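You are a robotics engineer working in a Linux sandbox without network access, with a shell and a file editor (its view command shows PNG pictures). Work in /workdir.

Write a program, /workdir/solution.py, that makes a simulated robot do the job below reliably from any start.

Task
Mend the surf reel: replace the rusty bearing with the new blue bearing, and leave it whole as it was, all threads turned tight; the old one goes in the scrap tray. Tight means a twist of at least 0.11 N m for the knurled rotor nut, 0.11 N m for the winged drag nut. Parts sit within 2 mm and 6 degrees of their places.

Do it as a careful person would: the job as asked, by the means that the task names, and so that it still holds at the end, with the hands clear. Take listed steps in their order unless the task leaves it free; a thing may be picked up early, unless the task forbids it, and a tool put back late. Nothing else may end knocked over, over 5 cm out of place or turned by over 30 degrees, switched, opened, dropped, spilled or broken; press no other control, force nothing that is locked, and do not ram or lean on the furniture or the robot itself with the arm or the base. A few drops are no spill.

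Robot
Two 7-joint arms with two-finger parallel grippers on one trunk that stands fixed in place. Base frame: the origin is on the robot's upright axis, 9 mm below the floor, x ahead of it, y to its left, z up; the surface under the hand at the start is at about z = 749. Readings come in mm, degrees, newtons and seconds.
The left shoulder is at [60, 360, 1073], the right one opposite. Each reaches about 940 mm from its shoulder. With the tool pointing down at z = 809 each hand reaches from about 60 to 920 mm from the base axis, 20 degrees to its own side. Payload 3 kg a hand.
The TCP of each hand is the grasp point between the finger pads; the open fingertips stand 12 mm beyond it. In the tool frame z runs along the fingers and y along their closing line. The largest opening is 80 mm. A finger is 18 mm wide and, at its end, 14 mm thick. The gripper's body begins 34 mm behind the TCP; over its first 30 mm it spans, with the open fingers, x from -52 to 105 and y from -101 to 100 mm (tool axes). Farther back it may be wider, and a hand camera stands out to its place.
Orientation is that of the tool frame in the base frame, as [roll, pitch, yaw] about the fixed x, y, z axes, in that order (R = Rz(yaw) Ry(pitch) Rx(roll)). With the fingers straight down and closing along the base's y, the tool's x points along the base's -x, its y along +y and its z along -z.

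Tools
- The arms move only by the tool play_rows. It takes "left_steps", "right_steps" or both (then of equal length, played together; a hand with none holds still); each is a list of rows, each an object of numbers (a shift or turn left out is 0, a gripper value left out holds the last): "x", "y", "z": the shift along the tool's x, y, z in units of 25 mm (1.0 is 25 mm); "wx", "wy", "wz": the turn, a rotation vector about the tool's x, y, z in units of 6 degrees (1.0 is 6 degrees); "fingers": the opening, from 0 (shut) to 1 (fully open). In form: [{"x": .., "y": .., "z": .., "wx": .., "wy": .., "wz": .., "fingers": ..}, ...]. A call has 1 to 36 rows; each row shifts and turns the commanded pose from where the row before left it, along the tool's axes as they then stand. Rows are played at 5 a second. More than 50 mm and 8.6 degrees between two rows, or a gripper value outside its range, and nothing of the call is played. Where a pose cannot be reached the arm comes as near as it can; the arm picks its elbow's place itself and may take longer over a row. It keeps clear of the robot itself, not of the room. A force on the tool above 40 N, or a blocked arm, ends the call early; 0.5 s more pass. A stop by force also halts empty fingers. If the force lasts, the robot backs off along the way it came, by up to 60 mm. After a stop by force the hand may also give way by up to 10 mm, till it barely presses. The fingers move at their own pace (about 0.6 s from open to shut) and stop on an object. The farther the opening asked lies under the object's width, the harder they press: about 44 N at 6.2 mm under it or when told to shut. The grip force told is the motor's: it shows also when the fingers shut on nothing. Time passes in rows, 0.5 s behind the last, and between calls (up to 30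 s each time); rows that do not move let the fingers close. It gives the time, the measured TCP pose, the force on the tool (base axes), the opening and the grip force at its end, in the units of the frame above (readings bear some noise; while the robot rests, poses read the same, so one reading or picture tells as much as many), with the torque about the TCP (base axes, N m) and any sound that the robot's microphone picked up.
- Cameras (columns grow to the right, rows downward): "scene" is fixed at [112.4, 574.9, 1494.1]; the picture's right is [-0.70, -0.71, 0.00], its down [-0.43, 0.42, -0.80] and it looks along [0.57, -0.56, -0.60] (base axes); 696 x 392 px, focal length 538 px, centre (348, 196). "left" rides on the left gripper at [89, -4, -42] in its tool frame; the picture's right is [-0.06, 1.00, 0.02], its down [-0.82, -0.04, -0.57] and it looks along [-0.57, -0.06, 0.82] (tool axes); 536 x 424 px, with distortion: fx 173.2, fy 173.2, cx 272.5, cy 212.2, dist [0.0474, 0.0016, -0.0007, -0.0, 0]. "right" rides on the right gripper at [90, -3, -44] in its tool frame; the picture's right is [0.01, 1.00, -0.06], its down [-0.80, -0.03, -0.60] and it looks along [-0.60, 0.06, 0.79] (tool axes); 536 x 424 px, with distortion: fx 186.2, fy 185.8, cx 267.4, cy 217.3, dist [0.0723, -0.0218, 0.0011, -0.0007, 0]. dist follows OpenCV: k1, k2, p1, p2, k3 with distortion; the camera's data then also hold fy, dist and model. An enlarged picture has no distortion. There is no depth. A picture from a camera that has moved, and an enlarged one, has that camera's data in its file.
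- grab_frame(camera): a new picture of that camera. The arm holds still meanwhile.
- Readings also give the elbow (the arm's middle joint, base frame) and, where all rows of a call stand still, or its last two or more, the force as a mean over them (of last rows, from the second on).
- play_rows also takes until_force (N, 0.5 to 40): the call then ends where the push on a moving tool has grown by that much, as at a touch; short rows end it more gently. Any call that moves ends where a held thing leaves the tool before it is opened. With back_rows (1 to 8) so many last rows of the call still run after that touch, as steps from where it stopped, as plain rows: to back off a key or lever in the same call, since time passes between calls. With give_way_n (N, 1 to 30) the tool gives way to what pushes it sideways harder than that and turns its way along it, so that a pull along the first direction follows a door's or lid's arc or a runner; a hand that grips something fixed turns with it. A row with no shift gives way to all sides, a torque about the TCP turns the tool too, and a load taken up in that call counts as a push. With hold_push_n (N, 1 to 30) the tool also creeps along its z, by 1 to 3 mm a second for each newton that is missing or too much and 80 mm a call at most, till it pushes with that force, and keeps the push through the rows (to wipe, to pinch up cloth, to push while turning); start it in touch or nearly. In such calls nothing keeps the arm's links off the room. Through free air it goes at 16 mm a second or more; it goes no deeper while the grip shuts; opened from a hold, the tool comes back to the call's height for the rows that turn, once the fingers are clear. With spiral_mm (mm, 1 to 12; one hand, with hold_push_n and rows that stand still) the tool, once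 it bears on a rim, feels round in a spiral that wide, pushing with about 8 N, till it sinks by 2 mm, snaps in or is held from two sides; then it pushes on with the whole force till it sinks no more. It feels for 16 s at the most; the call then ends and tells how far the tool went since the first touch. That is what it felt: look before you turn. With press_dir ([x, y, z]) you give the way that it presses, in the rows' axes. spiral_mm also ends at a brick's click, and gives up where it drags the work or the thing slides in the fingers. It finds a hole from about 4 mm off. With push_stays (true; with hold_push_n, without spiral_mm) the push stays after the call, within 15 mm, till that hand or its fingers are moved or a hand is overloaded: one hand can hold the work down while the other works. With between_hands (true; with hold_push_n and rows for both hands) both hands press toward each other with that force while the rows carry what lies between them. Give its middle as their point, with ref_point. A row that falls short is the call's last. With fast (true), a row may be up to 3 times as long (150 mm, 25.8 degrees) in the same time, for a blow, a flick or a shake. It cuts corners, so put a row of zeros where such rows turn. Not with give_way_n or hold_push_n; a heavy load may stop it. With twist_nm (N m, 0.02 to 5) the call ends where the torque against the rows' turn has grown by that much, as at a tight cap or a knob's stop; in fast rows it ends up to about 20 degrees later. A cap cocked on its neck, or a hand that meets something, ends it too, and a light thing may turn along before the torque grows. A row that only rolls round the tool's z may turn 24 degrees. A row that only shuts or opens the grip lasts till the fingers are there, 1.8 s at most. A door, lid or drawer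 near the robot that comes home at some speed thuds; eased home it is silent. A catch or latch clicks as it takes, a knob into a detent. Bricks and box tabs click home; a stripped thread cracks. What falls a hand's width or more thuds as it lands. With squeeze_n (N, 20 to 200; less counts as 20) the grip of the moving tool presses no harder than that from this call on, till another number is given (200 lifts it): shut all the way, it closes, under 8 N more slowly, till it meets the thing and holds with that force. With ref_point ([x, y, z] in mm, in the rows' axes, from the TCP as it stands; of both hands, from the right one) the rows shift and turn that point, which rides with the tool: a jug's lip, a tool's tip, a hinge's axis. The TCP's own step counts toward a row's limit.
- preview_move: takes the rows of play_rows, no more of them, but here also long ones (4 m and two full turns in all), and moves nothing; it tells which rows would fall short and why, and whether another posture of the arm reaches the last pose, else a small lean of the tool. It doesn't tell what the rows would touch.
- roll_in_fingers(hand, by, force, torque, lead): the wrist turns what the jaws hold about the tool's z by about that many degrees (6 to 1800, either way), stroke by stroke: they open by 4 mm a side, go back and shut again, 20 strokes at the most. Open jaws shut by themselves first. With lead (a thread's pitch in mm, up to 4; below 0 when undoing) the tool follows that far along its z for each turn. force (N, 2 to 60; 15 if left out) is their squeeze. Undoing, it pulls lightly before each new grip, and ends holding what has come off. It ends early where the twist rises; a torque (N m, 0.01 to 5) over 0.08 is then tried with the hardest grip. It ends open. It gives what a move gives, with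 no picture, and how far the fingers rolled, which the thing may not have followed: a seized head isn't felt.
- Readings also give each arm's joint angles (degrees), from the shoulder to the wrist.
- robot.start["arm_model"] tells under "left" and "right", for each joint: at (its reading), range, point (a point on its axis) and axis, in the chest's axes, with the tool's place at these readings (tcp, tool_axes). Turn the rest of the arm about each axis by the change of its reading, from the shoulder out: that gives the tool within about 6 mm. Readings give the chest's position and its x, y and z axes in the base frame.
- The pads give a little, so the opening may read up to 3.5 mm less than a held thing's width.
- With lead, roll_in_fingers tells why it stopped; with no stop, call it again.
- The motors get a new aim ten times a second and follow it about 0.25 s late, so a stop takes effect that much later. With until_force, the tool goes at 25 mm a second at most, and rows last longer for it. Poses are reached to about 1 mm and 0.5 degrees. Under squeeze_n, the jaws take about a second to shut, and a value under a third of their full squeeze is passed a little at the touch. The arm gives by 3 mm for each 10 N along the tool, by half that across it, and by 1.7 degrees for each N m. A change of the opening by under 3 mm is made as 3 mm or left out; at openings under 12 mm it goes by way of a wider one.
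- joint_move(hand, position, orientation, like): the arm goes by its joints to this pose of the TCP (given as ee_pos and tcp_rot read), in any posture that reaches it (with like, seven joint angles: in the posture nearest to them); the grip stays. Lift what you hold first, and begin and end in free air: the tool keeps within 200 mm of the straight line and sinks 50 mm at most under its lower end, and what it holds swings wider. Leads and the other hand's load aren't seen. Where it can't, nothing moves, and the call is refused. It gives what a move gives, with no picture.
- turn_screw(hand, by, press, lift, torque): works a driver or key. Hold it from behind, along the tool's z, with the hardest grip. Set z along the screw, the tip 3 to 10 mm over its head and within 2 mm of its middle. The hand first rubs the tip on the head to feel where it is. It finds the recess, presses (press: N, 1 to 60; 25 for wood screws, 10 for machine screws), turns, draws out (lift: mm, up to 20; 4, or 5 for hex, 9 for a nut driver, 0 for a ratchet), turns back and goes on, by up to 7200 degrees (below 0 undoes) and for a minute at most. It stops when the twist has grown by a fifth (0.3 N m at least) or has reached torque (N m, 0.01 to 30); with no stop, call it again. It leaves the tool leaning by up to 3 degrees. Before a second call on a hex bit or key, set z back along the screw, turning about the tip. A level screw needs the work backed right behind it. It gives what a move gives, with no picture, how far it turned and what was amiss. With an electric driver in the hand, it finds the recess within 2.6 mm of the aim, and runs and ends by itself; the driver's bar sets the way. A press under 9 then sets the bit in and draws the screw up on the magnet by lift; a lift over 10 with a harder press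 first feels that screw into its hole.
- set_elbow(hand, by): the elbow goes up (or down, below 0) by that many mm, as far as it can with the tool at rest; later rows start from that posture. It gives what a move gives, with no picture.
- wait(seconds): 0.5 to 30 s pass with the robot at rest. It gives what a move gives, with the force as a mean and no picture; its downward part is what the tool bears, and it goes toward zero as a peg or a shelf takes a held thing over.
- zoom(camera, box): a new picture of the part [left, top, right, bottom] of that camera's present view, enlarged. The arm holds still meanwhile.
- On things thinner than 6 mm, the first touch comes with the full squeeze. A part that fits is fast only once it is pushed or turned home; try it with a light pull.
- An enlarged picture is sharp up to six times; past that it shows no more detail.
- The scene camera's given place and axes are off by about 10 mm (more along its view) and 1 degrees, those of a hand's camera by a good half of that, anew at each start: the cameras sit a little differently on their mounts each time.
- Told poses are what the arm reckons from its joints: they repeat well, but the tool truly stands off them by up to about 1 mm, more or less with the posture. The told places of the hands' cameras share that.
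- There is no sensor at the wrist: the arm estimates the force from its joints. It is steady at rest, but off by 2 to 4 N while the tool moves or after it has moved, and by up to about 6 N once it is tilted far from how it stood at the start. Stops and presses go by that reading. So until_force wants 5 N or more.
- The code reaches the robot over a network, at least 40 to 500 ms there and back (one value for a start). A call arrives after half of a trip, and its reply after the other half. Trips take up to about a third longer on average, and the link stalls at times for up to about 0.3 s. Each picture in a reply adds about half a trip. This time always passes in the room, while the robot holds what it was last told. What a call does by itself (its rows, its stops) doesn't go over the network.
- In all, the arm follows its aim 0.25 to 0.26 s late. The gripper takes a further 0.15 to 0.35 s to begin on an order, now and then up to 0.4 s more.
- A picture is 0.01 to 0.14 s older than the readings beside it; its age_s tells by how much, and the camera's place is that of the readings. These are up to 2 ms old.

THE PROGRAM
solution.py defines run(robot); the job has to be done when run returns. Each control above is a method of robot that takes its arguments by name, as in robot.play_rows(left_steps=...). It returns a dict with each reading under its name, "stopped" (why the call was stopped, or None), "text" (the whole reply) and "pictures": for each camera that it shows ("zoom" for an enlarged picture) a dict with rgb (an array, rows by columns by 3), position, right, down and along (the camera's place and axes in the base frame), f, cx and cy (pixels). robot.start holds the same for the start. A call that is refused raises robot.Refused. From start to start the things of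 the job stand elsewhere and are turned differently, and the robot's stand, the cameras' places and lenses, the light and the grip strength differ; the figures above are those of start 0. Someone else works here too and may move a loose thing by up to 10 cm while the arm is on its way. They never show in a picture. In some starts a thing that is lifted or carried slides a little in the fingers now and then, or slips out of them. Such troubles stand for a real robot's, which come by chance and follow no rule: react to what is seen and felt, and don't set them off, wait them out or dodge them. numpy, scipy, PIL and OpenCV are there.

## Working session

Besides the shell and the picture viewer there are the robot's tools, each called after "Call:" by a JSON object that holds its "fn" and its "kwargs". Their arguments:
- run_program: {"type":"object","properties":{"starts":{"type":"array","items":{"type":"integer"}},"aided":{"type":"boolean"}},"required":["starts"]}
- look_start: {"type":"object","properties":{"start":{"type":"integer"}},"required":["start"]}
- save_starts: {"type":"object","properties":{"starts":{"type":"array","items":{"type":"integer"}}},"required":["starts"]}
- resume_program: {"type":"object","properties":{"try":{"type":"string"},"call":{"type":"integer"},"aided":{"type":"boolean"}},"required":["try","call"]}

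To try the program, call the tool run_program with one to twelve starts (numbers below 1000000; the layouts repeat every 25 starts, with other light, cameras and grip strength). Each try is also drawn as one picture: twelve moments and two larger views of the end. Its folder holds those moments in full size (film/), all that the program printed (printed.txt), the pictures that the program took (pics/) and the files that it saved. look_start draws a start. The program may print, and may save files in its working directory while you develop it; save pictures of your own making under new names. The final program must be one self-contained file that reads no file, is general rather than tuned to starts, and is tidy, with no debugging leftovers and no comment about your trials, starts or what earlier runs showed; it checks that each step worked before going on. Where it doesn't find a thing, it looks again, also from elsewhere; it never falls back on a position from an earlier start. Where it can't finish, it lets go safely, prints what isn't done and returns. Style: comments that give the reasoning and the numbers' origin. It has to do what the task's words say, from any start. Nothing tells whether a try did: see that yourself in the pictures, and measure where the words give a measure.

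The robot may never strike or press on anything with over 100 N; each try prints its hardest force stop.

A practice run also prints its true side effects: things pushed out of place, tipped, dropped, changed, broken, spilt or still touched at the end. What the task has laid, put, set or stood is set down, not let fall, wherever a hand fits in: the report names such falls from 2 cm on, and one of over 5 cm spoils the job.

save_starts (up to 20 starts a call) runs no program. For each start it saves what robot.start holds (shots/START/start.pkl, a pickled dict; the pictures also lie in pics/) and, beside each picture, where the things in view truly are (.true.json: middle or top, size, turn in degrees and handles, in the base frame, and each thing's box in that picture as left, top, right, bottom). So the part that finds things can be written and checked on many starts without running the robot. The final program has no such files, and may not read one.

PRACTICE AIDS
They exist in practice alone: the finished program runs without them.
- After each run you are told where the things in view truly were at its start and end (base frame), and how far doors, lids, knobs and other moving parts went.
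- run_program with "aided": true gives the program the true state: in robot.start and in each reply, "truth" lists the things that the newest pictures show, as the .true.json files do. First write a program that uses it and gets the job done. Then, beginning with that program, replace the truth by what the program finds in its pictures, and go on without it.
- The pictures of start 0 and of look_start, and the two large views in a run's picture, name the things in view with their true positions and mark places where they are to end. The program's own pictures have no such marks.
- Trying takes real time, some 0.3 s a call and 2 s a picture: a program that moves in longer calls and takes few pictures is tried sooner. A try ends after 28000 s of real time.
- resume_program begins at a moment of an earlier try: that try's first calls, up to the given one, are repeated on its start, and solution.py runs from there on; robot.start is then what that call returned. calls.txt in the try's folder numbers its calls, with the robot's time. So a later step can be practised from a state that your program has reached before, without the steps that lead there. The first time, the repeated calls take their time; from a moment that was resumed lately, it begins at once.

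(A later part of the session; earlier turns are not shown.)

```bash
cd /workdir; cat dev/a_head.py dev/b_view.py
```

```text
"""Mend the surf reel: swap its rusty bearing for the blue one and put it together again.

The nearer hand finds the reel and calibrates its own camera on the spool. It takes the parts off the
upright shaft one by one, stands them on bare table, puts the rusty bearing in the scrap tray, presses the
blue one in and refits the rest in reverse. Parts may slip or be moved, so each is looked for anew before
it is picked up. Every grip is checked by the jaws' width, and every seat by the height at which it's felt.

Units are mm, degrees and newtons. Sizes of the reel are measured on it, by camera and by touch;
those of the hand are from the robot's description. A part's "foot" is the middle of its underside.
"""
import math
from contextlib import suppress
from dataclasses import dataclass, replace
from itertools import product

import cv2
import numpy as np
from scipy.optimize import least_squares
from scipy.spatial.transform import Rotation

UP = np.array([0.0, 0.0, 1.0])
UPRIGHT, ON_EDGE, UPSIDE_DOWN = (0, 0), (90, 0), (180, 0)  # ways to lie: tilt, and spin about the own axis

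# Points of the hand, in tool axes.
TCP = np.zeros(3)
TIPS = np.array([0.0, 0.0, 12.0])
CORNER = np.array([-9.0, 0.0, 12.0])  # the fingertips' lowest edge when the camera's side is raised
CAMERA = np.array([89.0, 0.0, -42.0])

TABLE = 745.0  # roughly, as the task gives it; only the first look goes by this

# Heights on the reel, in mm above the table.
NECK_TOP = 91.0
ROTOR_NUT_TOP = 119.0
PINION_TOP = 121.0
FLANGE_RIM = 156.0
SHAFT_TOP = 166.0
CRUISE = 190.0  # clears the whole reel
ROTOR_ARM = 36.0  # from the axis to the middle of either arm
THREAD = 6.0  # both threads are six turns of 1 mm
TIGHT = 0.11  # N m, as the task asks of both nuts
NO_LIMIT = 5.0  # the highest limit on a twist that the robot takes
TRIES = 4

# Matches of a picture with a shape: a part in plain view gives 0.45 to 0.9, a small one
# on its edge or a half hidden one from 0.2, and other things on the table up to 0.4.
GOOD, FAIR = 0.42, 0.18


class Stuck(Exception):
    """A step failed and trying it again didn't help."""


class Slipped(Exception):
    """The part that was being carried has left the fingers."""


@dataclass(frozen=True)
class Grip:
    foot: tuple  # where the part's foot then is, in tool axes
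    width: float  # what the jaws read on it; 0 if that can't be foreseen
    opening: float  # enough to pass over it, not enough to meet its neighbours
    lean: float = 0.0
    rights: bool = False  # whether leaning back stands the fallen part up


@dataclass(eq=False)
class Part:
    name: str
    seat: float  # height of its foot on the reel
    grip: Grip  # for taking it off and putting it on
    waist: tuple  # where else it can be gripped, however it lies: height, width, distance from its axis
    shape: "Shape"
    place: np.ndarray = None  # its foot, as last known, while it is on the table
    angle: float = 0.0  # which way it points there
    lie: tuple = UPRIGHT

    def placed(self, points):
        """Points given from its middle, where they are on the table."""
        return self.place + self.shape.rest_height(self.lie) * UP + points @ turned(self.angle, *self.lie).T


def wrapped(degrees, period=360):
    return (degrees + period / 2) % period - period / 2


def heading(degrees):
    return np.array([math.cos(math.radians(degrees)), math.sin(math.radians(degrees)), 0.0])


def at_height(place, z):
    return np.array([place[0], place[1], z])


def turned(angle, tilt, spin=0.0):
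    """Axes of a thing that is spun about its own axis and tilted toward the direction `angle`."""
    return Rotation.from_euler("ZYZ", [angle, tilt, spin], degrees=True).as_matrix()


def attitude(yaw, lean=0.0):
    """Tool axes for fingers pointing down. At yaw 0 the camera is on the robot's side;
    a positive lean lowers the camera's side, a negative one raises it."""
    return turned(yaw, -lean) @ np.diag([-1.0, 1.0, -1.0])


class View:
    """A picture with its camera, corrected by `fix` (shift in mm, turn in degrees, camera axes).
    `white` is the colour that this camera gives the grey table."""

    def __init__(self, picture, fix=np.zeros(6), white=None):
        self.picture = picture
        self.rgb = np.asarray(picture["rgb"], np.float32)
        self.white = np.median(self.rgb) if white is None else white
        self.focal = np.array([picture["f"], picture.get("fy") or picture["f"]])
        self.middle = np.array([picture["cx"], picture["cy"]])
        self.correct(fix)

    def correct(self, fix):
        told = np.array([self.picture[k] for k in ("right", "down", "along")], float).T
        self.eye = np.array(self.picture["position"], float) + told @ fix[:3]
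        self.axes = told @ Rotation.from_rotvec(fix[3:], degrees=True).as_matrix()

    def project(self, points):
        seen = (np.asarray(points, float) - self.eye) @ self.axes
        depth = np.maximum(seen[..., 2], 1.0)
        x, y = seen[..., 0] / depth, seen[..., 1] / depth
        if self.picture.get("dist") is not None:
            k1, k2, p1, p2, k3 = self.picture["dist"]
            r2 = np.minimum(x * x + y * y, 3.5)  # the polynomial folds back outside the picture
            gain = 1 + r2 * (k1 + r2 * (k2 + r2 * k3))
            x, y = (x * gain + 2 * p1 * x * y + p2 * (r2 + 2 * x * x),
                    y * gain + 2 * p2 * x * y + p1 * (r2 + 2 * y * y))
        return np.stack([x, y], -1) * self.focal + self.middle

    def colours(self, points, image=None):
        """What the picture (or an image of its size) shows at the points; NaN outside it."""
        image = self.rgb if image is None else image
        pixels = self.project(points).astype(np.float32)
        flat = pixels.reshape(-1, 1, 2)
        values = [cv2.remap(image, flat[i:i + 30000], None, cv2.INTER_LINEAR, borderValue=(np.nan,) * 4)
                  for i in range(0, len(flat), 30000)]  # remap takes under 2**15 rows
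        return np.concatenate(values).reshape(pixels.shape[:-1] + image.shape[2:])

    def on_level(self, pixels, z):
        """Where the rays through pixels of an undistorted picture meet the height z."""
        flat = (np.asarray(pixels, float) - self.middle) / self.focal
        rays = np.concatenate([flat, np.ones(flat.shape[:-1] + (1,))], -1) @ self.axes.T
        return self.eye + rays * ((z - self.eye[2]) / rays[..., 2])[..., None]
```

```bash
cd /workdir; cat dev/c_hand.py dev/d_fit.py dev/e_reel.py
```

```text
class Hand:
    """One arm with its camera. A pose is a yaw, a lean and the place of `point`, which rides with the tool."""

    def __init__(self, robot, side):
        self.robot, self.side = robot, side
        self.sign = 1 if side == "left" else -1  # the right arm's yaws mirror the left's
        self.reply = robot.start
        self.point = TCP
        self.load = None  # the grip in which it carries a part
        self.fix, self.white = np.zeros(6), None  # see View
        self.shoulder = np.array([60.0, self.sign * 360.0, 1073.0])
        self.yaw = self.lean = 0.0
        self.resync()
        self.first_picture = robot.start["pictures"][side]
        self.first_pose = self.tcp, self.axes

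    def read(self, name):
        return np.array(self.reply[f"{self.side}_{name}"], float)

    @property
    def tcp(self):
        return self.read("ee_pos")

    @property
    def axes(self):
        return Rotation.from_euler("xyz", self.read("tcp_rot"), degrees=True).as_matrix()

    @property
    def place(self):
        return self.tcp + self.axes @ self.point

    @property
    def aim(self):
        return self.sent_tcp + self.sent_axes @ self.point - self.nudge

    @property
    def width(self):
        return float(self.read("width"))

    def resync(self):
        """Rows are relative to the commanded pose, which after a stop is where the tool stands."""
        self.sent_tcp, self.sent_axes, self.nudge = self.tcp, self.axes, np.zeros(3)
        closing = self.sent_axes[:, 1]
        yaw = self.yaw + wrapped(math.degrees(math.atan2(-closing[0], closing[1])) - self.yaw)
        tipped = attitude(yaw).T @ self.sent_axes
        lean = math.degrees(math.atan2(-tipped[0, 2], tipped[2, 2]))
        if math.hypot(yaw - self.yaw, lean - self.lean) > 1:
            self.yaw, self.lean = yaw, lean

    def drop_drift(self):
        """In free air the tool stands where it was sent. If it doesn't, the reckoning of that has gone astray."""
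        if np.linalg.norm(self.tcp - self.sent_tcp) > 1.8:
            self.rest()
            self.resync()

    def reaches(self, tcp, axes):
        """Whether the pose is in reach with the elbow still bent; a straight arm flips its posture.
        By the arm model the wrist is 207 mm behind the TCP and 88 mm aside, 719 mm from the shoulder at most."""
        to_wrist = tcp - 207 * axes[:, 2] - self.shoulder
        along = to_wrist @ axes[:, 2]
        across = np.linalg.norm(to_wrist - along * axes[:, 2]) - 88
        return 250 < math.hypot(along, across) < 712

    def towards(self, tcp):
        """The nearest place that the upright hand reaches, on the level line from the shoulder."""
        for share in 1 + np.array(sorted(range(-35, 60), key=abs)) / 50:
            drawn = self.shoulder + (tcp - self.shoulder) * (share, share, 1)
            if self.reaches(drawn, attitude(0)):
                return drawn
        return tcp

    def outward(self, place):
        x, y, _ = place - self.shoulder
        return math.degrees(math.atan2(y, x))

    def side_yaw(self, place):
        """The yaw for a raised camera: fingers 75 degrees across the forearm, since in line with it the wrist locks."""
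        return self.outward(place) - self.sign * 105

    def yaws(self, first, second):
        """Two yaws given for the left arm as this arm's, the lower first."""
        return sorted((self.sign * first, self.sign * second))

    def play(self, rows, **options):
        """False where the robot ended the move early."""
        for i in range(0, len(rows), 36):
            self.reply = self.robot.play_rows(**{f"{self.side}_steps": rows[i:i + 36]}, **options)
            short = self.reply["stopped"] or "out of reach" in self.reply["text"]
            slipped = self.load and self.width < self.load.width - 4
            if short or slipped:
                self.resync()
                if slipped:
                    self.load = None
                    raise Slipped
                return False
        return True

    def row(self, shift, spin):
        """The next row. The robot rounds shifts to 0.1 mm, which would add up if it weren't followed here."""
        shift, spin = np.round(shift, 1), np.round(spin, 2)
        self.sent_tcp = self.sent_tcp + self.sent_axes @ shift
        self.sent_axes = self.sent_axes @ Rotation.from_rotvec(spin, degrees=True).as_matrix()
        return dict(zip(("x", "y", "z", "wx", "wy", "wz"), map(float, (*shift / 25, *spin / 6))))

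    def rows_to(self, place, axes):
        shift = self.sent_axes.T @ (place + self.nudge - axes @ self.point - self.sent_tcp)
        spin = Rotation.from_matrix(self.sent_axes.T @ axes).as_rotvec(degrees=True)
        excess = max(np.linalg.norm(shift) / 49, np.linalg.norm(spin) / 8.4)  # over a row's limits
        if excess <= 1:
            return [self.row(shift, spin)]
        return [self.row(shift / excess, spin / excess)] + self.rows_to(place, axes)

    def follow(self, legs, step=40.0, turn=7.5, **options):
        """Move in straight legs (place, yaw, lean), by at most `step` mm and `turn` degrees a row."""
        rows, start = [], np.r_[self.aim, self.yaw, self.lean]
        for end in map(np.hstack, legs):
            count = max(1, np.linalg.norm((end - start)[:3]) / step, np.linalg.norm((end - start)[3:]) / turn)
            for pose in np.linspace(start, end, math.ceil(count) + 1)[1:]:
                rows += self.rows_to(pose[:3], attitude(*pose[3:]))
            start = end
        self.yaw = (self.yaw + legs[-1][1]) / 2  # so that a stop on the way is read as the right turn
        if not self.play(rows, **options):
            return False
        _, self.yaw, self.lean = legs[-1]
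        return True

    def move(self, goal, yaw=None, lean=None, **options):
        leg = goal, self.yaw if yaw is None else yaw, self.lean if lean is None else lean
        return self.follow([leg], **options)

    def stand_aside(self):
        self.point = TCP
        self.move(np.array([380.0, self.sign * 580.0, 1180.0]), 0.0, 0.0)

    @property
    def wound_up(self):
        """Moves close by the shoulder wind its first and third joints toward their ends (164 degrees)."""
        first, _, third = self.read("joint angles")[:3]
        return abs(first) > 130 or abs(third) > 100

    def unwind(self, lowest):
        """Go back to the arm's first posture, high above the table, if the TCP can first be raised over `lowest`."""
        home = {name: list(map(float, self.robot.start[f"{self.side}_{reading}"])) for name, reading in (
            ("position", "ee_pos"), ("orientation", "tcp_rot"), ("like", "joint angles"))}
        self.point = TCP
        above = self.towards(at_height(self.aim, max(self.aim[2], lowest + 60)))
        if not self.move(above) and self.tcp[2] > lowest - 80:  # the wrist has locked, but it's clear of the reel
            self.move(above, lean=0.0)
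        if self.tcp[2] > lowest:
            with suppress(self.robot.Refused):
                self.reply = self.robot.joint_move(hand=self.side, **home)
                self.yaw = 0.0
                self.resync()

    def roll(self, degrees, rise=0.0):
        """Turn the upright hand about its own axis, anticlockwise from above, which may be done in long rows."""
        count = max(1, math.ceil(abs(degrees) / 22))
        rises = np.diff(np.linspace(0, rise, count + 1).round(1))
        self.yaw += degrees / 2
        if not self.play([self.row(-UP * each, -UP * degrees / count) for each in rises]):
            return False
        self.yaw += degrees / 2
        return True

    def feel(self, goal, force=8.0, step=4.0):
        """Go straight up or down to the goal; False if something is in the way.
        The force reading is noisy, so a stop counts only if it comes again at the same height."""
        yaw, lean = self.yaw, self.lean
        back = math.copysign(3.0, self.aim[2] - goal[2])
        last = math.inf
        for _ in range(6):
            if self.move(goal, yaw, lean, step=step, until_force=force):
                return True
            height = self.place[2]
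            if abs(height - last) < 1.5:
                break
            last, step = height, min(step, 2.0)
            self.move(at_height(goal, height + back), yaw, lean)
        return False

    def press(self, force, lowest):
        """Push straight down till the tool bears about that force; False if it sinks to `lowest` instead.
        The arm gives 0.3 mm a newton or more, so steps of that size never overshoot."""
        free = self.read("contact_force")[2]
        for _ in range(25):
            missing = force + free - self.read("contact_force")[2]
            if missing < 2 or self.place[2] < lowest or not self.move(self.aim - 0.3 * missing * UP, step=2):
                break
        return self.place[2] > lowest

    def open(self, opening):
        """Open the jaws and make sure that they have, as they sometimes start late."""
        self.load = None
        for _ in range(3):
            self.play([{"fingers": opening / 80}])
            if abs(self.width - opening) < 3.2:
                break

    def grip(self, width, squeeze=200):
        self.play([{"fingers": 0.0}], squeeze_n=squeeze)
        if self.width > width + 1:
            self.rest()
        return self.holds(width)

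    def holds(self, width):
        return abs(self.width - width) < 2.0

    def settle(self, goal, within=0.5):
        """Joint friction leaves the tool up to a millimetre off its aim. Nudge it there,
        by less than the whole error, which would overshoot, and never so far that it presses."""
        for _ in range(6):
            if np.linalg.norm((goal - self.place) * (1, 1, 0.5)) < within:
                break
            self.nudge = np.clip(self.nudge + 0.7 * (self.aim - self.place), -2, 2)
            self.move(goal)

    def rest(self):
        """The tool creeps on for a moment after a move, and a picture is older than its pose."""
        self.play([{}, {}])

    def picture(self):
        self.rest()
        self.reply = {**self.reply, **self.robot.grab_frame(camera=self.side)}
        return View(self.reply["pictures"][self.side], self.fix)

    def close_up(self, target, radius):
        """An enlarged picture of the ball round the target."""
        self.rest()
        tcp, axes = self.first_pose
        corners = target + radius * np.vstack([np.eye(3), -np.eye(3)])
        pixels = View(self.first_picture, self.fix).project(tcp + (corners - self.tcp) @ self.axes @ axes.T)
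        size = np.array(self.first_picture["rgb"].shape[1::-1])
        half = size / 2 * np.clip(1.1 * (np.ptp(pixels, axis=0) / size).max(), 1 / 6, 0.9)
        middle = np.clip(pixels.mean(0), half, size - half)
        box = [int(v) for v in (*(middle - half), *(middle + half))]
        self.reply = {**self.reply, **self.robot.zoom(camera=self.side, box=box)}
        return View(self.reply["pictures"]["zoom"], self.fix, self.white)


def spokes(count):
    angles = np.arange(count) * 2 * math.pi / count
    return np.stack([np.cos(angles), np.sin(angles), np.zeros(count)], -1)


def level_grid(middle, reach, pitch):
    steps = np.arange(-round(reach / pitch), round(reach / pitch) + 1) * pitch
    x, y = np.meshgrid(steps, steps, indexing="ij")
    return middle + np.stack([x, y, np.zeros_like(x)], -1)


def rim_pixels(view, middle, radius, wall, span, step=0):
    """Edge pixels within `span` mm of the outline of an upright disc whose top is at `middle`,
    and how far under that top each lies: where the wall faces the camera the outline is its foot.
    `step` is +1 or -1 where it's known to get brighter or darker outwards."""
    outward = spokes(120)
    drop = np.where(outward @ (view.eye - middle) > radius, wall, 0.0)
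    offsets = np.linspace(-span, span, 2 * round(span / 0.08) + 1)
    points = (middle - drop[:, None] * UP)[:, None] + outward[:, None] * (radius + offsets)[:, None]
    slope = np.gradient(cv2.GaussianBlur(view.colours(points), (0, 1), 2.0), axis=1)
    strength = np.nan_to_num(step * slope.sum(-1) if step else np.linalg.norm(slope, axis=-1))
    best = np.clip(strength.argmax(1), 1, len(offsets) - 2)
    before, peak, after = (strength[np.arange(len(best)), best + k] for k in (-1, 0, 1))
    clear = (peak > np.maximum(before, after)) & (peak > 0.3 * np.median(peak))
    between = 0.5 * (after - before) / np.maximum(2 * peak - before - after, 1e-6)  # the parabola's top
    found = radius + offsets[best] + between * (offsets[1] - offsets[0])
    return view.project(middle - drop[:, None] * UP + outward * found[:, None])[clear], drop[clear]


def rim_misfit(view, pixels, drop, middle, radius):
    return np.linalg.norm((view.on_level(pixels, middle[2] - drop) - middle)[:, :2], axis=1) - radius


def spot_flange(view, guess, reach):
    """Middle of the spool's pale flange round the black drag nut, and how well it matches (0 to 1).
    The camera and the table may each be a centimetre or two off, so it may look up to 15 % larger or smaller."""
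    grid = level_grid(guess, reach + 34, 0.5)
    grey = view.colours(grid).mean(-1)
    grey = np.nan_to_num(grey, nan=np.nanmedian(grey))
    found = []
    for size in np.linspace(0.85, 1.15, 7):
        radius = np.linalg.norm(level_grid(TCP, 30 * size, 0.5), axis=-1) / size
        pattern = np.select([radius < 17, radius < 27.5], [0.0, 1.0], 0.35).astype(np.float32)
        _, match, _, (j, i) = cv2.minMaxLoc(cv2.matchTemplate(grey, pattern, cv2.TM_CCOEFF_NORMED))
        found.append((grid[i + len(pattern) // 2, j + len(pattern) // 2], match))
    return max(found, key=lambda each: each[1])


def ramp(value, low, high):
    return np.clip(np.nan_to_num((value - low) / (high - low)), 0, 1)


def reel_likeness(view, feet):
    """How much the picture looks like the whole reel standing at each of these places (0 to 1):
    orange skirt, teal line, pale flange, black nut."""
    toward = (view.eye - feet) * (1, 1, 0)
    toward /= np.linalg.norm(toward, axis=-1, keepdims=True) + 1e-6
    aside = np.cross(UP, toward)

    def band(radius, height, angles):
        ways = [toward * math.cos(a) + aside * math.sin(a) for a in np.radians(angles)]
        return np.array([view.colours(feet + radius * way + height * UP) for way in ways]) + 4

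    skirt, line = band(28, 124, (-30, 0, 30)), band(25, 146, (-30, 0, 30))
    flange, nut = band(23, 157, (-100, -50, 0, 50, 100)), band(8, 162, (0, 120, 240))
    orange = ramp((skirt[..., 0] - skirt[..., 1:].max(-1)) / skirt.sum(-1), 0.05, 0.18).mean(0)
    teal = ramp(np.minimum(line[..., 1] - line[..., 0], 3 * (line[..., 1] - 0.9 * line[..., 2]))
                / line.sum(-1), 0.02, 0.12).mean(0)
    ring = ramp(flange.min(-1) / nut.max(-1).mean(0), 1.1, 2.0).mean(0)
    return ((orange + 0.1) * (teal + 0.3) * (ring + 0.1) / 1.573).astype(np.float32)


def reel_candidates(views):
    """Likely places of the reel's foot, the best first. The cameras disagree by a
    centimetre or two, so each one's evidence is spread that far before they are added."""
    feet = level_grid(np.array([600.0, 0.0, TABLE]), 480, 4)
    maps = [reel_likeness(view, feet) for view in views]
    votes = sum(cv2.GaussianBlur(cv2.dilate(m, np.ones((7, 7))), (0, 0), 2.5) for m in maps)
    found = []
    while len(found) < 3 and votes.max() > 0.3:
        best = np.unravel_index(votes.argmax(), votes.shape)
        found.append(feet[best])
        votes[np.linalg.norm(feet - feet[best], axis=-1) < 70] = 0
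    return found


def calibrate(views, guess):
    """The hand camera's error, and the middles of the spool's flange and of the drag nut's disc.
    Both rims must come out at one place from every view."""
    spread = np.repeat([6.0, 0.6], 3)  # how far the told camera pose may be off
    pixels = [view.project(spot_flange(view, guess, 30)[0]) for view in views]

    def middles_apart(q):
        for view in views:
            view.correct(q[:6])
        return np.concatenate([(view.on_level(pixel, q[8]) - q[6:])[:2] for view, pixel in zip(views, pixels)]
                              + [q[:6] / spread, (q[8:] - guess[2]) / 20])

    def rims_apart(q):
        misfits = [0.1 * q[:6] / spread]
        for view, (flange, nut) in zip(views, rims):
            view.correct(q[:6])
            misfits += [rim_misfit(view, *flange, q[6:9], q[12]), rim_misfit(view, *nut, q[9:12], q[13])]
        return np.concatenate(misfits)

    q = least_squares(middles_apart, np.r_[np.zeros(6), guess]).x
    q = np.r_[q, q[6:] + 5.5 * UP, 27.3, 16.9]
    for span in (3.0, 1.5, 0.8):
        rims = []
        for view in views:
            view.correct(q[:6])
            edge, drop = rim_pixels(view, q[6:9], q[12], 1.0, span, -1)
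            far = drop == 0  # the flange's near side shows two edges close together
            rims.append(((edge[far], drop[far]), rim_pixels(view, q[9:12], q[13], 4.6, span, +1)))
        fit = least_squares(rims_apart, q, loss="cauchy", f_scale=span / 4)
        q = fit.x
    rims_apart(q)
    return q[:6], q[6:9], q[9:12], float(np.median(abs(fit.fun)))


def rotor_angle(views, foot):
    """Direction of the rotor's bail. The dark tops of its two arms give the angle, the bright wire the side."""
    ring = spokes(16)
    arms = np.vstack([ring * (6.0, 3.1, 0) + (0, side * 35.0, 56) for side in (1, -1)])
    outward = 0.8 * np.vstack([ring, ring])
    wire = np.array([heading(a) for a in range(-70, 71, 5)])

    def brightness(points, angle):
        return np.array([np.log(view.colours(foot + points @ turned(angle, 0).T).mean(-1) + 10) for view in views])

    def arm_edges(angle):
        tops = brightness(arms - outward, angle)
        step = brightness(arms + outward, angle) - tops
        uneven = abs(tops - np.nanmedian(tops))  # the flat tops have one shade, the arms' rounded sides don't
        return np.nansum(np.minimum(np.maximum(step, -0.5 * step), 0.5) - 0.3 * uneven)

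    def wire_gleam(angle):
        inside, on, outside = (brightness(wire * r + (51 + 5 * wire[:, :1]) * UP, angle) for r in (36.5, 38.7, 41))
        return np.nansum(np.minimum(abs(on - inside), 0.3) + np.minimum(abs(on - outside), 0.3))

    angles = np.arange(-90, 90, 0.5)
    scores = np.array([arm_edges(angle) for angle in angles])
    angle = angles[sum(np.roll(scores, k) for k in range(-2, 3)).argmax()]
    return float(max((angle, angle + 180), key=wire_gleam))
```

```bash
cd /workdir; cat dev/f_part.py
```

```text
# How well a pixel has a colour (0 to 1), given as shares of the bare table's red, green and blue.
# The limits leave room for shade and for the colours' own scatter.

def blue(r, g, b):
    return ramp((b - r) / (b + r), 0.12, 0.28) * ramp(b / g, 1.1, 1.3)


def teal(r, g, b):
    return ramp(g / r, 1.05, 1.3) * ramp(g / b, 0.85, 0.95)


def red(r, g, b):
    return ramp(r / np.maximum(g, b), 1.5, 2.0)


def orange(r, g, b):
    return ramp(r / g, 1.1, 1.35) * ramp(r / b, 1.3, 1.8)


def rusty(r, g, b):
    return ramp(r / g, 1.1, 1.28) * ramp(r / g, 2.4, 2.0) * ramp(g / b, 0.85, 1.0) * ramp(g, 0.78, 0.62)


def brass(r, g, b):
    return ramp(g / b, 1.15, 1.5) * ramp(r / g, 1.55, 1.35) * ramp(r / g, 0.85, 0.95)


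def pale(r, g, b):
    return ramp(np.min([r, g, b], 0) / np.max([r, g, b], 0), 0.58, 0.74) * ramp(g, 0.42, 0.68)


def black(r, g, b):
    return ramp(np.max([r, g, b], 0), 0.85, 0.65)


def edge_field(image, faint):
    """Edges as complex numbers of twice their direction, so that either sign counts. All that are stronger
    than `faint` count alike: steel on the grey table has next to no contrast."""
    along_x, along_y = np.gradient(cv2.GaussianBlur(image, (0, 0), 0.8), axis=(0, 1))
    edges = np.nan_to_num(((along_x + 1j * along_y) ** 2).sum(-1))
    return edges / (abs(edges) + faint ** 2)


def summed(values, weights):
    return cv2.filter2D(values.astype(np.float32), -1, weights.astype(np.float32), borderType=cv2.BORDER_CONSTANT)


class Shape:
    """A part as a set of tubes: colour, inner and outer radius, bottom and top, and for
    those that aren't whole, from which x to which. `lies` are the ways it comes to rest on a table."""

    def __init__(self, *tubes, lies=(UPRIGHT, ON_EDGE), ribs=0):
        self.lies, self.colours = lies, [tube[0] for tube in tubes]
        self.radius, self.height = (max(tube[k] for tube in tubes) for k in (2, 4))
        self.round = all(len(tube) == 5 for tube in tubes)
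        self.pitch = max(0.5, self.radius / 35)  # mm a pixel of its drawings
        grain = self.pitch / 1.8  # fine enough to leave no pixel empty
        layers = np.outer(np.linspace(0, self.height, math.ceil(self.height / grain) + 1), UP)
        grid = (level_grid(TCP, self.radius, grain).reshape(-1, 1, 3) + layers).reshape(-1, 3)
        measures = np.hypot(grid[:, 0], grid[:, 1]), grid[:, 2], grid[:, 0]
        points, faces = [], []
        for n, (_, *limits) in enumerate(tubes):
            depths = np.array([(measures[k // 2] - limit) * (-1) ** k for k, limit in enumerate(limits)])
            skin = abs(depths.min(0) - grain / 2) < 0.51 * grain
            points.append(grid[skin] - self.height / 2 * UP)
            faces.append(6 * n + depths[:, skin].argmin(0))
        self.points, self.faces = np.vstack(points), np.concatenate(faces)
        outer_wall = self.faces == 6 * len(tubes) - 5
        self.ribs = 3 * (outer_wall & (np.sin(ribs * np.angle(self.points @ (1, 1j, 0))) > 0))

    def rest_height(self, lie):
        """How high its middle is when it touches the table."""
        return -(self.points @ turned(0, *lie)[2]).min()

    def drawings(self, eye, lie, angles):
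        """Which of its faces shows where (255 for none), seen from `eye` and drawn on the level of its middle."""
        points = self.points @ turned(0, *lie).T
        order = np.argsort(points[:, 2])  # what is higher is drawn later
        points, faces = points[order], (self.faces + self.ribs * (lie == ON_EDGE))[order]
        scale = eye[2] / (eye[2] - points[:, 2])
        spread, shift = points @ (1, 1j, 0) * scale, eye @ (1, 1j, 0) * (1 - scale)
        for angle in np.radians(angles):
            flat = (spread * np.exp(1j * angle) + shift) / self.pitch
            cells = np.round([flat.real, flat.imag]).astype(int)
            half = abs(cells).max() + 3
            drawing = np.full((2 * half + 1, 2 * half + 1), 255, np.uint8)
            drawing[tuple(cells + half)] = faces
            yield drawing

    def matches(self, view, guess, reach, lie, angles):
        """For each angle, how well the picture shows it within `reach` of the guess (0 to 1), and where.
        Its lines must be there both along and across it, or any straight edge would pass for a ring on edge."""
        middle = self.rest_height(lie) * UP
        places = level_grid(guess, reach + self.radius + self.height / 2 + 2, self.pitch)
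        image = view.colours(places + middle)
        edges = edge_field(np.log(image + 20), 0.03)
        shares = np.moveaxis((cv2.GaussianBlur(image, (0, 0), 0.8) + 4) / (view.white + 4), -1, 0)
        tints = [colour(*shares) for colour in self.colours]
        in_reach = abs(places - guess).max(-1) < reach
        for angle, drawing in zip(angles, self.drawings(view.eye - guess - middle, lie, angles)):
            lines = edge_field((drawing[..., None] == np.unique(drawing)).astype(np.float32), 0.4)
            across = (lines * np.exp(-2j * math.radians(angle))).real > 0
            fits = [np.maximum(summed(edges.real, some.real) + summed(edges.imag, some.imag), 0) / abs(some).sum()
                    for some in lines * abs(lines) * [across, ~across]]
            walls = (drawing % 6 < 2) == (lie[0] % 180 == 0)  # these are in shade, or mirror the table
            trust = (drawing < 255) * np.where(walls, 0.25, 1)
            colour = sum(summed(tint, trust * (drawing // 6 == n)) for n, tint in enumerate(tints)) / trust.sum()
            score = np.sqrt(fits[0] * fits[1]) * colour ** 2 * in_reach
            i, j = np.unravel_index(score.argmax(), score.shape)
            peak = np.s_[max(i - 3, 0):i + 4, max(j - 3, 0):j + 4]
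            weights = np.maximum(score[peak] - 0.8 * score[i, j], 1e-12)
            yield score[i, j], *np.tensordot(weights, places[peak], 2) / weights.sum()

    def spot(self, views, guess, reach, lies=None):
        """How it lies and points by all the views, and each view's score and place for that."""
        def best(lie, angles, guesses, within):
            angles = [0] if self.round and lie[0] % 180 == 0 else angles
            found = np.array([list(self.matches(*each, within, lie, angles)) for each in zip(views, guesses)])
            k = found[..., 0].sum(0).argmax()
            return lie, float(angles[k]), found[:, k, 0], found[:, k, 1:]

        def refined(lie):
            _, angle, _, places = best(lie, range(0, 360, 12), [guess] * len(views), reach)
            return best(lie, angle + np.arange(-7, 8), places, 4)

        # Upright and upside down, a ring has the same outline, and the lines inside it are faint.
        return max(map(refined, lies or self.lies),
                   key=lambda found: found[2].sum() * (1.25 if self.round and found[0] == UPSIDE_DOWN else 1))


def spot_tray(view, guess, reach):
    """Corners of the yellow tray (100 by 80 mm, its rim 22 mm up), or None."""
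    grid = level_grid(guess, reach, 2)
    r, g, b = np.moveaxis(view.colours(grid + 20 * UP) + 4, -1, 0)
    mask = cv2.morphologyEx(np.uint8((r > 1.8 * b) & (g > 0.61 * r)), cv2.MORPH_CLOSE, np.ones((3, 3)))
    for outline in cv2.findContours(mask, cv2.RETR_EXTERNAL, cv2.CHAIN_APPROX_SIMPLE)[0]:
        box = cv2.minAreaRect(outline)
        if abs(2 * np.sort(box[1]) - (80, 100)).sum() < 35 and cv2.contourArea(outline) > 0.7 * np.prod(box[1]):
            return np.array([grid[0, 0] + (2 * i, 2 * j, 0) for j, i in cv2.boxPoints(box)])
    return None
```

```bash
cd /workdir; cat dev/g_bench.py
```

```text
def hand_hull(opening):
    """Points on the underside of the fingers, palm, side box, camera and wrist, in tool axes."""
    gap = opening / 2
    slabs = [(-9, 9, gap, gap + 14, 12), (-12, 12, gap, gap + 26, -15), (-34, 34, 0, 101, -34),
             (-52, -34, 0, 45, -40), (34, 105, 0, 26, -36), (-55, 55, 0, 55, -130)]
    return np.array([(x, side * y, z) for x0, x1, y0, y1, z in slabs for side in (1, -1)
                     for x in np.linspace(x0, x1, 2 + int((x1 - x0) / 15))
                     for y in np.linspace(y0, y1, 2 + int((y1 - y0) / 15))])


def clearance(points, posts):
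    """The least distance of the points from upright cylinders (x, y, top, radius)."""
    aside = np.linalg.norm(points[:, None, :2] - posts[:, :2], axis=-1) - posts[:, 3]
    return np.maximum(aside, points[:, None, 2] - posts[:, 2]).min()


def busy_cells(view, cells):
    """Where the table isn't bare: any edge in the picture, or no picture."""
    shade = np.log(cv2.GaussianBlur(view.colours(cells), (0, 0), 1.0) + 20)
    edges = np.hypot(*np.gradient(shade, axis=(0, 1))).max(-1)
    return ~(edges < max(0.028, 5 * np.nanpercentile(edges, 25)))


def changed_pixels(before, now):
    """How much each pixel differs between two pictures from one place, soft shadows and a pixel's shift aside."""
    shades = [np.log(cv2.GaussianBlur(view.rgb, (0, 0), 0.7) + 40) for view in (before, now)]
    old, new = (shade - cv2.GaussianBlur(shade, (0, 0), 2) for shade in shades)
    return abs(new - np.clip(new, cv2.erode(old, None), cv2.dilate(old, None))).mean(-1)


class Bench:
    """The table round the reel: finding things on it, picking them up and setting them down.
    The first of the hands works; the other helps with what lies beyond its reach."""

    def __init__(self, hands, axis, facing, parts):
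        self.hands, self.hand = hands, hands[0]
        self.axis, self.facing, self.parts = axis, facing, parts
        self.tray = self.held = None
        self.cells = self.room = self.first_survey = None

    def near_reel(self, behind, left):
        return self.axis + behind * heading(self.facing) + left * heading(self.facing + 90)

    def posts(self, but):
        """Everything known to stand on the table, as cylinders for `clearance`."""
        things = [(self.near_reel(behind, left) + top * UP, radius) for behind, left, top, radius in (
            (0, 0, SHAFT_TOP, 5), (0, 0, NECK_TOP, 25), (55, 0, 80, 25), (97, 0, 112, 22),  # shaft, body, stem, post
            (45, 58, 45, 21), (5, 0, 6, 53), (65, 0, 6, 53))]  # crank, base plate
        for part in self.parts:
            if part is but:
                continue
            if part.place is None:
                things.append((self.axis + (part.seat + part.shape.height) * UP, part.shape.radius + 2))
            else:
                points = part.placed(part.shape.points) - part.place
                things.append((part.place + points[:, 2].max() * UP, np.hypot(*points.T[:2]).max()))
        if self.tray is not None:
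            rim = np.linspace(self.tray, np.roll(self.tray, 1, axis=0), 9).reshape(-1, 3)
            things += [(point + 22 * UP, 6) for point in 0.9 * rim + 0.1 * self.tray.mean(0)]
        return np.array([(*top, radius) for top, radius in things])

    # ----- Moving -----

    def use(self, hand):
        """Go on with this hand. At first it learns the table's colour, since each camera has its own cast."""
        if hand is not self.hand:
            self.rise()
            self.hand.stand_aside()
            self.hand = hand
        if hand.white is None:
            bare = self.near_reel(-200, 40 * hand.sign)
            self.look_down(bare, 260)
            hand.white = np.median(hand.close_up(bare, 90).rgb, (0, 1))

    def hand_for(self, place, rather=None):
        """The hand that reaches the place; if both do, the preferred or else the working one."""
        tcp = at_height(place, self.axis[2] + CRUISE + 12)
        able = [hand for hand in (rather or self.hands[0], *self.hands) if hand.reaches(tcp, attitude(0))]
        return able[0] if able else min(self.hands, key=lambda hand: np.linalg.norm(tcp - hand.shoulder))

    def rise(self):
        hand = self.hand
        hand.move(at_height(hand.aim, max(hand.aim[2], self.axis[2] + CRUISE)))

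    def travel(self, goal, yaw, lean=0.0, point=None, opening=None):
        """Up, across above the reel, and down to the goal; False if it doesn't get there."""
        hand = self.hand
        point = hand.point if point is None else np.array(point, float)
        cruise = self.axis[2] + CRUISE
        above = at_height(goal, max(goal[2], cruise)) - attitude(yaw, lean) @ point
        step = 16 if hand.load else 40  # a part that slips from a hurrying hand is flung far
        for attempt in range(3):
            if hand.wound_up or attempt == 2:
                hand.unwind(cruise + 70 - (hand.axes @ point)[2])  # on the way the tool may sink by 50 mm
            hand.point = TCP  # a straight line of the TCP stays in reach, one of the point may not
            top = at_height(hand.aim, max(hand.aim[2], cruise - (hand.axes @ point)[2]))
            legs = [(top, hand.yaw, hand.lean)] * 2 if top[2] > hand.aim[2] + 1 else []
            if abs(lean - hand.lean) > 10:  # turning while it leans would take the wrist out of reach
                legs += [(hand.towards(top), hand.yaw, 0), (hand.towards(above), yaw, 0)]
            arrived = hand.follow(legs + [(above, yaw, lean)], step)
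            hand.point = point
            if arrived and not (hand.wound_up and attempt == 0):
                if opening is not None:
                    hand.open(opening)
                if goal[2] < cruise and not hand.feel(goal, force=12, step=5):
                    return False
                hand.drop_drift()
                return True
        return False

    # ----- Looking -----

    def look_down(self, place, height, yaw=0.0):
        return self.travel(self.hand.towards(place + height * UP), yaw, point=TIPS)

    def look_round(self, target, radius, side=0):
        """Two close views from opposite sides. What is left of the camera's error cancels between them."""
        hand = self.hand
        first, second = sorted(hand.yaws(side - 180, side), key=lambda yaw: abs(yaw - hand.yaw))
        self.look_down(target, max(128, self.axis[2] + CRUISE - target[2]), first)
        view = hand.close_up(target, radius)
        hand.roll(second - hand.yaw)
        return [view, hand.close_up(target, radius)]

    def survey(self):
        """Look over the table from in front of the reel and note how much bare room each spot has."""
        self.look_down(self.near_reel(-140, 0), 350)
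        view = self.hand.picture()
        self.cells = level_grid(self.axis, 400, 2.5)
        bare = ~busy_cells(view, self.cells)
        self.room = 2.5 * cv2.distanceTransform(bare.astype(np.uint8), cv2.DIST_L2, 5)
        self.first_survey = self.first_survey or view
        return view

    def patches(self, near, yaw, count=None):
        """Take the camera over the table patch by patch, the nearest first."""
        places = [self.near_reel(*offset) for offset in product((-240, -90, 60), range(-450, 451, 150))]
        for place in sorted(places, key=lambda place: np.linalg.norm(place - near))[:count]:
            if self.look_down(place, 260, yaw * self.hand.sign):
                yield place

    def likely_places(self, part):
        """Where the part was left; then where the table has changed and no other part accounts for that."""
        if part.place is not None:
            yield part.place
        self.use(self.hands[0])
        view = self.survey()
        change = changed_pixels(self.first_survey, view)
        known = [np.vstack([self.axis + 40 * spokes(12) + height * UP for height in (84, 176)])]  # the reel's head
        known += [each.placed(each.shape.points) for each in self.parts if each is not part and each.place is not None]
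        for points, thickness in product(known, (cv2.FILLED, 7)):
            cv2.drawContours(change, [cv2.convexHull(np.int32(view.project(points)))], 0, 0, thickness)
        cells = level_grid(self.near_reel(-50, 0), 350, 2.5)[32:-32]  # beyond, the robot sees itself
        change = np.nan_to_num(view.colours(cells + part.shape.height / 2 * UP, change))
        change = cv2.GaussianBlur(change, (0, 0), part.shape.radius / 3.5) * math.sqrt(part.shape.radius)
        for _ in range(6):
            if change.max() > 0.07:  # parts give 0.09 to 0.45, what hasn't moved mostly under 0.05
                place = cells[np.unravel_index(change.argmax(), change.shape)]
                change[np.linalg.norm(cells - place, axis=-1) < part.shape.radius + 20] = 0
                yield place

    def likenesses(self, part):
        """Whatever looks like the part: first nearby and lying as it did, then anywhere, from another side."""
        near = self.near_reel(-60, 0) if part.place is None else part.place
        for yaw, count, lies in ((0, 12, None if part is self.held else [part.lie]), (-90, None, None)):
            for patch in self.patches(near, yaw, count):
                view = self.hand.close_up(patch, 110)
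                found = [part.shape.spot([view], patch + 71 * heading(a), 52, lies)[2:] for a in range(45, 360, 90)]
                yield from (guess for (score,), (guess,) in sorted(found, key=lambda each: -each[0][0]) if score > 0.25)

    def sight(self, part, guess):
        """How well a close look at the guess matches the part, and its place, angle and lie by that."""
        guess, shape, posts = at_height(guess, self.axis[2]), part.shape, self.posts(part)

        def unhidden(side):
            eyes = np.outer((1, -1), heading(side * self.hand.sign)) * CAMERA[0] + (CRUISE + 54) * UP
            return min(clearance(guess + np.linspace(0.1 * eyes, eyes, 12).reshape(-1, 3), posts), shape.radius)

        views = self.look_round(guess + shape.height / 2 * UP, shape.radius + 28, max((0, 45, 90), key=unhidden))
        lie, angle, scores, (one, other) = shape.spot(views, guess, 28)
        score, raised = min(scores.mean(), 1.5 * scores.min()), 0.0
        if self.hand.fix.any():  # calibrated views differ only where it lies higher, as on the base plate
            base = views[1].eye - views[0].eye
            share = (one - other) @ base / (base @ base)
            raised = share * (views[0].eye[2] - guess[2] - shape.height / 2)
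            if not -4 < raised < 12 or np.linalg.norm(one - other - share * base) > 4:
                score = 0.0
        return score, (one + other) / 2 + raised * (raised > 2.8) * UP, angle, lie

    def locate(self, part, hand=None):
        """Find the part, wherever it has rolled or been moved to. Another reel lies in pieces
        on this table, so a fair match counts only at a likely place."""
        for guesses, best in ((self.likely_places(part), FAIR), (self.likenesses(part), GOOD)):
            found = None
            for guess in guesses:
                self.use(self.hand_for(guess, hand))
                score, *pose = self.sight(part, guess)
                if score > best:
                    best, found = score, (self.hand, *pose)
                if score > GOOD:
                    break
            if found:
                finder, part.place, part.angle, part.lie = found
                return self.use(finder)
        raise Stuck(f"the {part.name} wasn't found")

    def locate_tray(self):
        """Look closely where the tray was last seen; if it isn't there, search the table."""
        if self.sight_tray(spot_tray(self.survey(), self.axis, 450) if self.tray is None else self.tray):
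            return
        for patch in self.patches(self.axis, 0):
            if self.sight_tray(spot_tray(self.hand.picture(), patch, 250)):
                return
        raise Stuck("the scrap tray wasn't found")

    def sight_tray(self, corners):
        if corners is None:
            return False
        self.look_down(corners.mean(0), 220)
        self.tray = spot_tray(self.hand.picture(), corners.mean(0), 200)
        return self.tray is not None

    # ----- Choosing a grip -----

    def usual_grips(self, part):
        """The grip that puts the part on the reel, at every yaw that the wrist allows, the easiest first."""
        low, high = self.hand.yaws(-180, 90)
        if part.grip.lean:
            yaws = self.hand.side_yaw(part.place) + np.array([0, 15, -15, 30, -30])
        else:
            yaws = wrapped(part.angle) + np.arange(-360, 361, 15 if part.shape.round else 180)
            yaws = sorted((yaw for yaw in yaws if low <= yaw <= high), key=abs)
        return [(yaw, part.grip) for yaw in yaws]

    def waist_grips(self, part):
        """Grips for a part that has fallen over or lies hemmed in. The hand is upright, or leans by 24 degrees,
        which is as far as the camera clears the table; tipping back from there stands the part up.
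        With the camera raised it can lean by 45 degrees, and so reach 146 mm farther out."""
        hand, shape, tilt = self.hand, part.shape, part.lie[0]
        height, width, offset = part.waist
        waists = part.placed(np.array([(0, y, height - shape.height / 2) for y in {offset, -offset}]))
        waists = waists[waists[:, 2] > waists[:, 2].max() - 5]
        low, high = hand.yaws(-180, 90)
        for waist, turn, lean in product(waists, range(-360, 361, 180 if offset else 15), (24, 0, -45)):
            yaw = wrapped(part.angle) + turn
            if not low <= yaw <= high or lean and abs(wrapped(yaw + 180 * (lean < 0) - hand.outward(waist))) > 125:
                continue  # the wrist doesn't bend back so far that the fingers point at the robot
            by_waist = tilt % 180 == 0 or turn % 180 == 0
            by_faces = shape.round and turn % 90 == 0
            across = width if by_waist else shape.height if by_faces else 0
            opening = min((across or math.hypot(width, shape.height)) + 11, 80)
            either_way = tilt == 180 or shape.round and UPSIDE_DOWN not in shape.lies
            rights = bool(tilt and lean > 0 and by_waist and (either_way or turn % 360 == 180))
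            axes = attitude(yaw, lean)
            tcp = waist - 6 * axes[:, 2]  # any deeper and the palm meets the spool
            tcp[2] = max(tcp[2], part.place[2] + 0.8 - (hand_hull(0) @ axes[2]).min())
            liking = 20 * rights - abs(lean) / 8 - 15 * (not across)
            yield liking, yaw, Grip(tuple(axes.T @ (part.place - tcp)), 0, opening, lean, rights)

    def roominess(self, foot, yaw, grip, posts):
        """Merit of a grip by the room that it leaves the hand; far below 0 where the hand would meet something."""
        axes = attitude(yaw, grip.lean)
        tcp = foot - axes @ grip.foot
        if not self.hand.reaches(tcp, axes):
            return -500
        free = clearance(tcp + hand_hull(grip.opening) @ axes.T, posts)
        beside = foot - self.cells[0, 0] + np.outer((1, -1), heading(yaw + 90)) * (grip.opening / 2 + 17)
        i, j = np.clip(np.round(beside[:, :2] / 2.5).astype(int), 0, len(self.room) - 1).T
        return min(15, free, 8 * free - 16) + min(*self.room[i, j], 5) / 2

    def best_grip(self, part, failed):
        """The usual grip if there is room for it, else one that stands the part up, else one that gets it out."""
        posts = self.posts(part)
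        usual = [] if part.lie[0] else self.usual_grips(part)
        choices = [(30 - n / 8, *each) for n, each in enumerate(usual)] + list(self.waist_grips(part))

        def merit(choice):
            liking, yaw, grip = choice
            failures = sum(abs(yaw - other) < 25 for other, lean in failed if lean == grip.lean)
            return liking + self.roominess(part.place, yaw, grip, posts) - 18 * failures

        return max(choices, key=merit)[1:]

    def pose_in_tray(self, part, floor):
        """The yaw and lean that leave the hand most room there. It leans only as far as it must, to reach farther."""
        posts = self.posts(part)

        def merit(pose):
            yaw, lean = pose
            return round(self.roominess(floor, yaw, replace(part.grip, lean=lean), posts) / 4) - abs(lean) / 2

        return max(product([yaw for yaw, _ in self.usual_grips(part)], (0, 12, 24, -35)), key=merit)

    def free_spot(self, part, taker, yaw, lean):
        """The nearest bare spot in front of the reel, with its yaw, where the held part can be left for `taker`."""
        hand = self.hand
        spots, room = self.cells[::4, ::4].reshape(-1, 3), self.room[::4, ::4].ravel()
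        ahead = (self.axis - spots) @ heading(self.facing)
        needs = max(part.shape.radius, part.grip.opening / 2 + 14) + 10  # a finger is 14 mm thick
        spots = spots[(room > needs) & (ahead > 100) & (ahead < 290)]  # nearer, the palm would meet the reel
        posts, hull = self.posts(part), hand_hull(hand.load.opening)
        cost = np.linalg.norm((spots - self.near_reel(-120, 40 * taker.sign)) * (2, 1, 0), axis=1)  # shun the edge
        for other in self.parts:  # beside a tall part the palm couldn't come down for a flat one
            if other.place is not None and part.shape.height > other.shape.height + 32:
                cost += 4 * np.maximum(130 - np.linalg.norm(spots - other.place, axis=1), 0)
        for spot in spots[np.argsort(cost)]:
            yaw = hand.side_yaw(spot) if lean < -5 else yaw
            axes = attitude(yaw, lean)
            tcp = spot - axes @ hand.point
            if (hand.reaches(tcp + CRUISE * UP, axes) and hand.reaches(tcp, axes)
                    and self.hand_for(spot, taker) is taker
                    and clearance(spot[None], posts) > needs + 12 and clearance(tcp + hull @ axes.T, posts) > 12):
                return spot, yaw
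        raise Stuck(f"there is no room on the table for the {part.name}")

    # ----- Handling -----

    def pick(self, part, foot, yaw, grip=None, squeeze=200):
        """Grip the part whose foot is there; the hand's point is then that foot."""
        hand, grip = self.hand, grip or part.grip
        fingertips = ((hand_hull(0) - grip.foot) @ attitude(0, grip.lean)[2]).min()
        above = foot + UP * (np.ptp(part.shape.points @ turned(0, *part.lie)[2]) + 5 - fingertips)
        if not self.travel(above, yaw, grip.lean, grip.foot, grip.opening):
            return False
        hand.settle(above, 0.6)
        if not hand.feel(foot, force=10) and hand.place[2] > foot[2] + 1.5:
            return False
        hand.settle(foot, 0.6)
        if not hand.grip(grip.width, squeeze) and grip.width or hand.width < 3:
            hand.open(grip.opening)
            return False
        # The jaws centre it between them; along them it stays where it stood.
        hand.point = np.where((1, 0, 1), hand.axes.T @ (foot - hand.tcp), hand.point)
        self.held, hand.load = part, replace(grip, width=hand.width)
        return True

    def lower(self, part, spot, yaw, lean=0.0):
        """Stand the held part on the spot and let go of it; False, still holding it, if something is in the way."""
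        hand = self.hand
        if self.travel(spot + 12 * UP, yaw, lean):
            part.place = spot  # even if it slips now
            hand.feel(spot - UP, force=8, step=2)
        if hand.place[2] > spot[2] + 8:
            return False
        part.place, part.angle, self.held = spot, yaw, None
        hand.open(hand.load.opening)
        return True

    def set_down(self, part, taker, yaw=0.0, lean=None):
        lean = self.hand.lean if lean is None else lean
        for _ in range(TRIES):
            spot, yaw = self.free_spot(part, taker, yaw, lean)
            if self.lower(part, spot, yaw, lean):
                return
            self.room[np.linalg.norm(self.cells - spot, axis=-1) < 80] = 0  # something has been put there
        raise Stuck(f"the {part.name} can't be set down")

    def stand_up(self, part, taker):
        """Set the part, just gripped by its waist, down in the open and as nearly upright as the table lets the
        hand lean; it tips the rest of the way. From any other grip, only turn it to suit one that rights it."""
        hand, tilt = self.hand, part.lie[0]
        if not hand.load.rights:
            turn = hand.yaw - part.angle if tilt % 180 and not hand.load.lean else 180
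            yaw = hand.sign * wrapped(hand.sign * turn - 225)
            return self.set_down(part, taker, np.clip(yaw, *hand.yaws(-180, 90)))
        body = (part.placed(part.shape.points) - hand.tcp) @ hand.axes
        for lean in range(max(24 - tilt, -60), 25):
            up = attitude(0, lean)[2]
            lowest = min((body @ up).min(), (hand_hull(0) @ up).min() - 2)
            if (body @ up).min() - lowest < 8:
                break
        self.rise()
        hand.point = body.mean(0) + up * (lowest - body.mean(0) @ up)
        self.set_down(part, taker, -45 * hand.sign, lean)

    def fetch(self, part, taker):
        """Get the part into the taker's usual grip; if it lies too far off, the other hand brings it nearer."""
        failed = []
        for _ in range(3 * TRIES):
            self.locate(part, taker)
            yaw, grip = self.best_grip(part, failed)
            ready = grip is part.grip and self.hand is taker
            if not ready:
                self.survey()
            with suppress(Slipped):
                if not (self.pick(part, part.place, yaw, grip) and self.hand.feel(self.hand.aim + 12 * UP, force=12)):
                    self.hand.open(grip.opening)
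                    failed.append((yaw, grip.lean))
                    if len(failed) == 2:
                        self.take_stock(part)
                    continue
                if ready:
                    return
                failed = []
                if grip is part.grip:
                    self.set_down(part, taker)
                else:
                    self.stand_up(part, taker)
        raise Stuck(f"the {part.name} can't be picked up")

    def take_stock(self, but):
        """Find everything anew, as something may have been moved into the hand's way."""
        for part in self.parts:
            if part.place is not None and part is not but:
                self.locate(part)
        self.locate_tray()
        self.survey()

    def scrap(self, part):
        """Stand the part in the middle of the tray, whose floor is 4 mm up; done when it is seen in there."""
        for _ in range(TRIES):
            self.locate(part)
            self.locate_tray()
            if cv2.pointPolygonTest(self.tray[:, :2].astype(np.float32), tuple(part.place[:2]), True) > 3:
                return self.use(self.hands[0])
            floor = self.tray.mean(0) + 4 * UP
            hand = self.hand_for(floor)
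            self.fetch(part, hand)
            with suppress(Slipped):
                if not self.lower(part, floor, *self.pose_in_tray(part, floor)):
                    self.set_down(part, hand)
        raise Stuck(f"the {part.name} isn't in the scrap tray")
```

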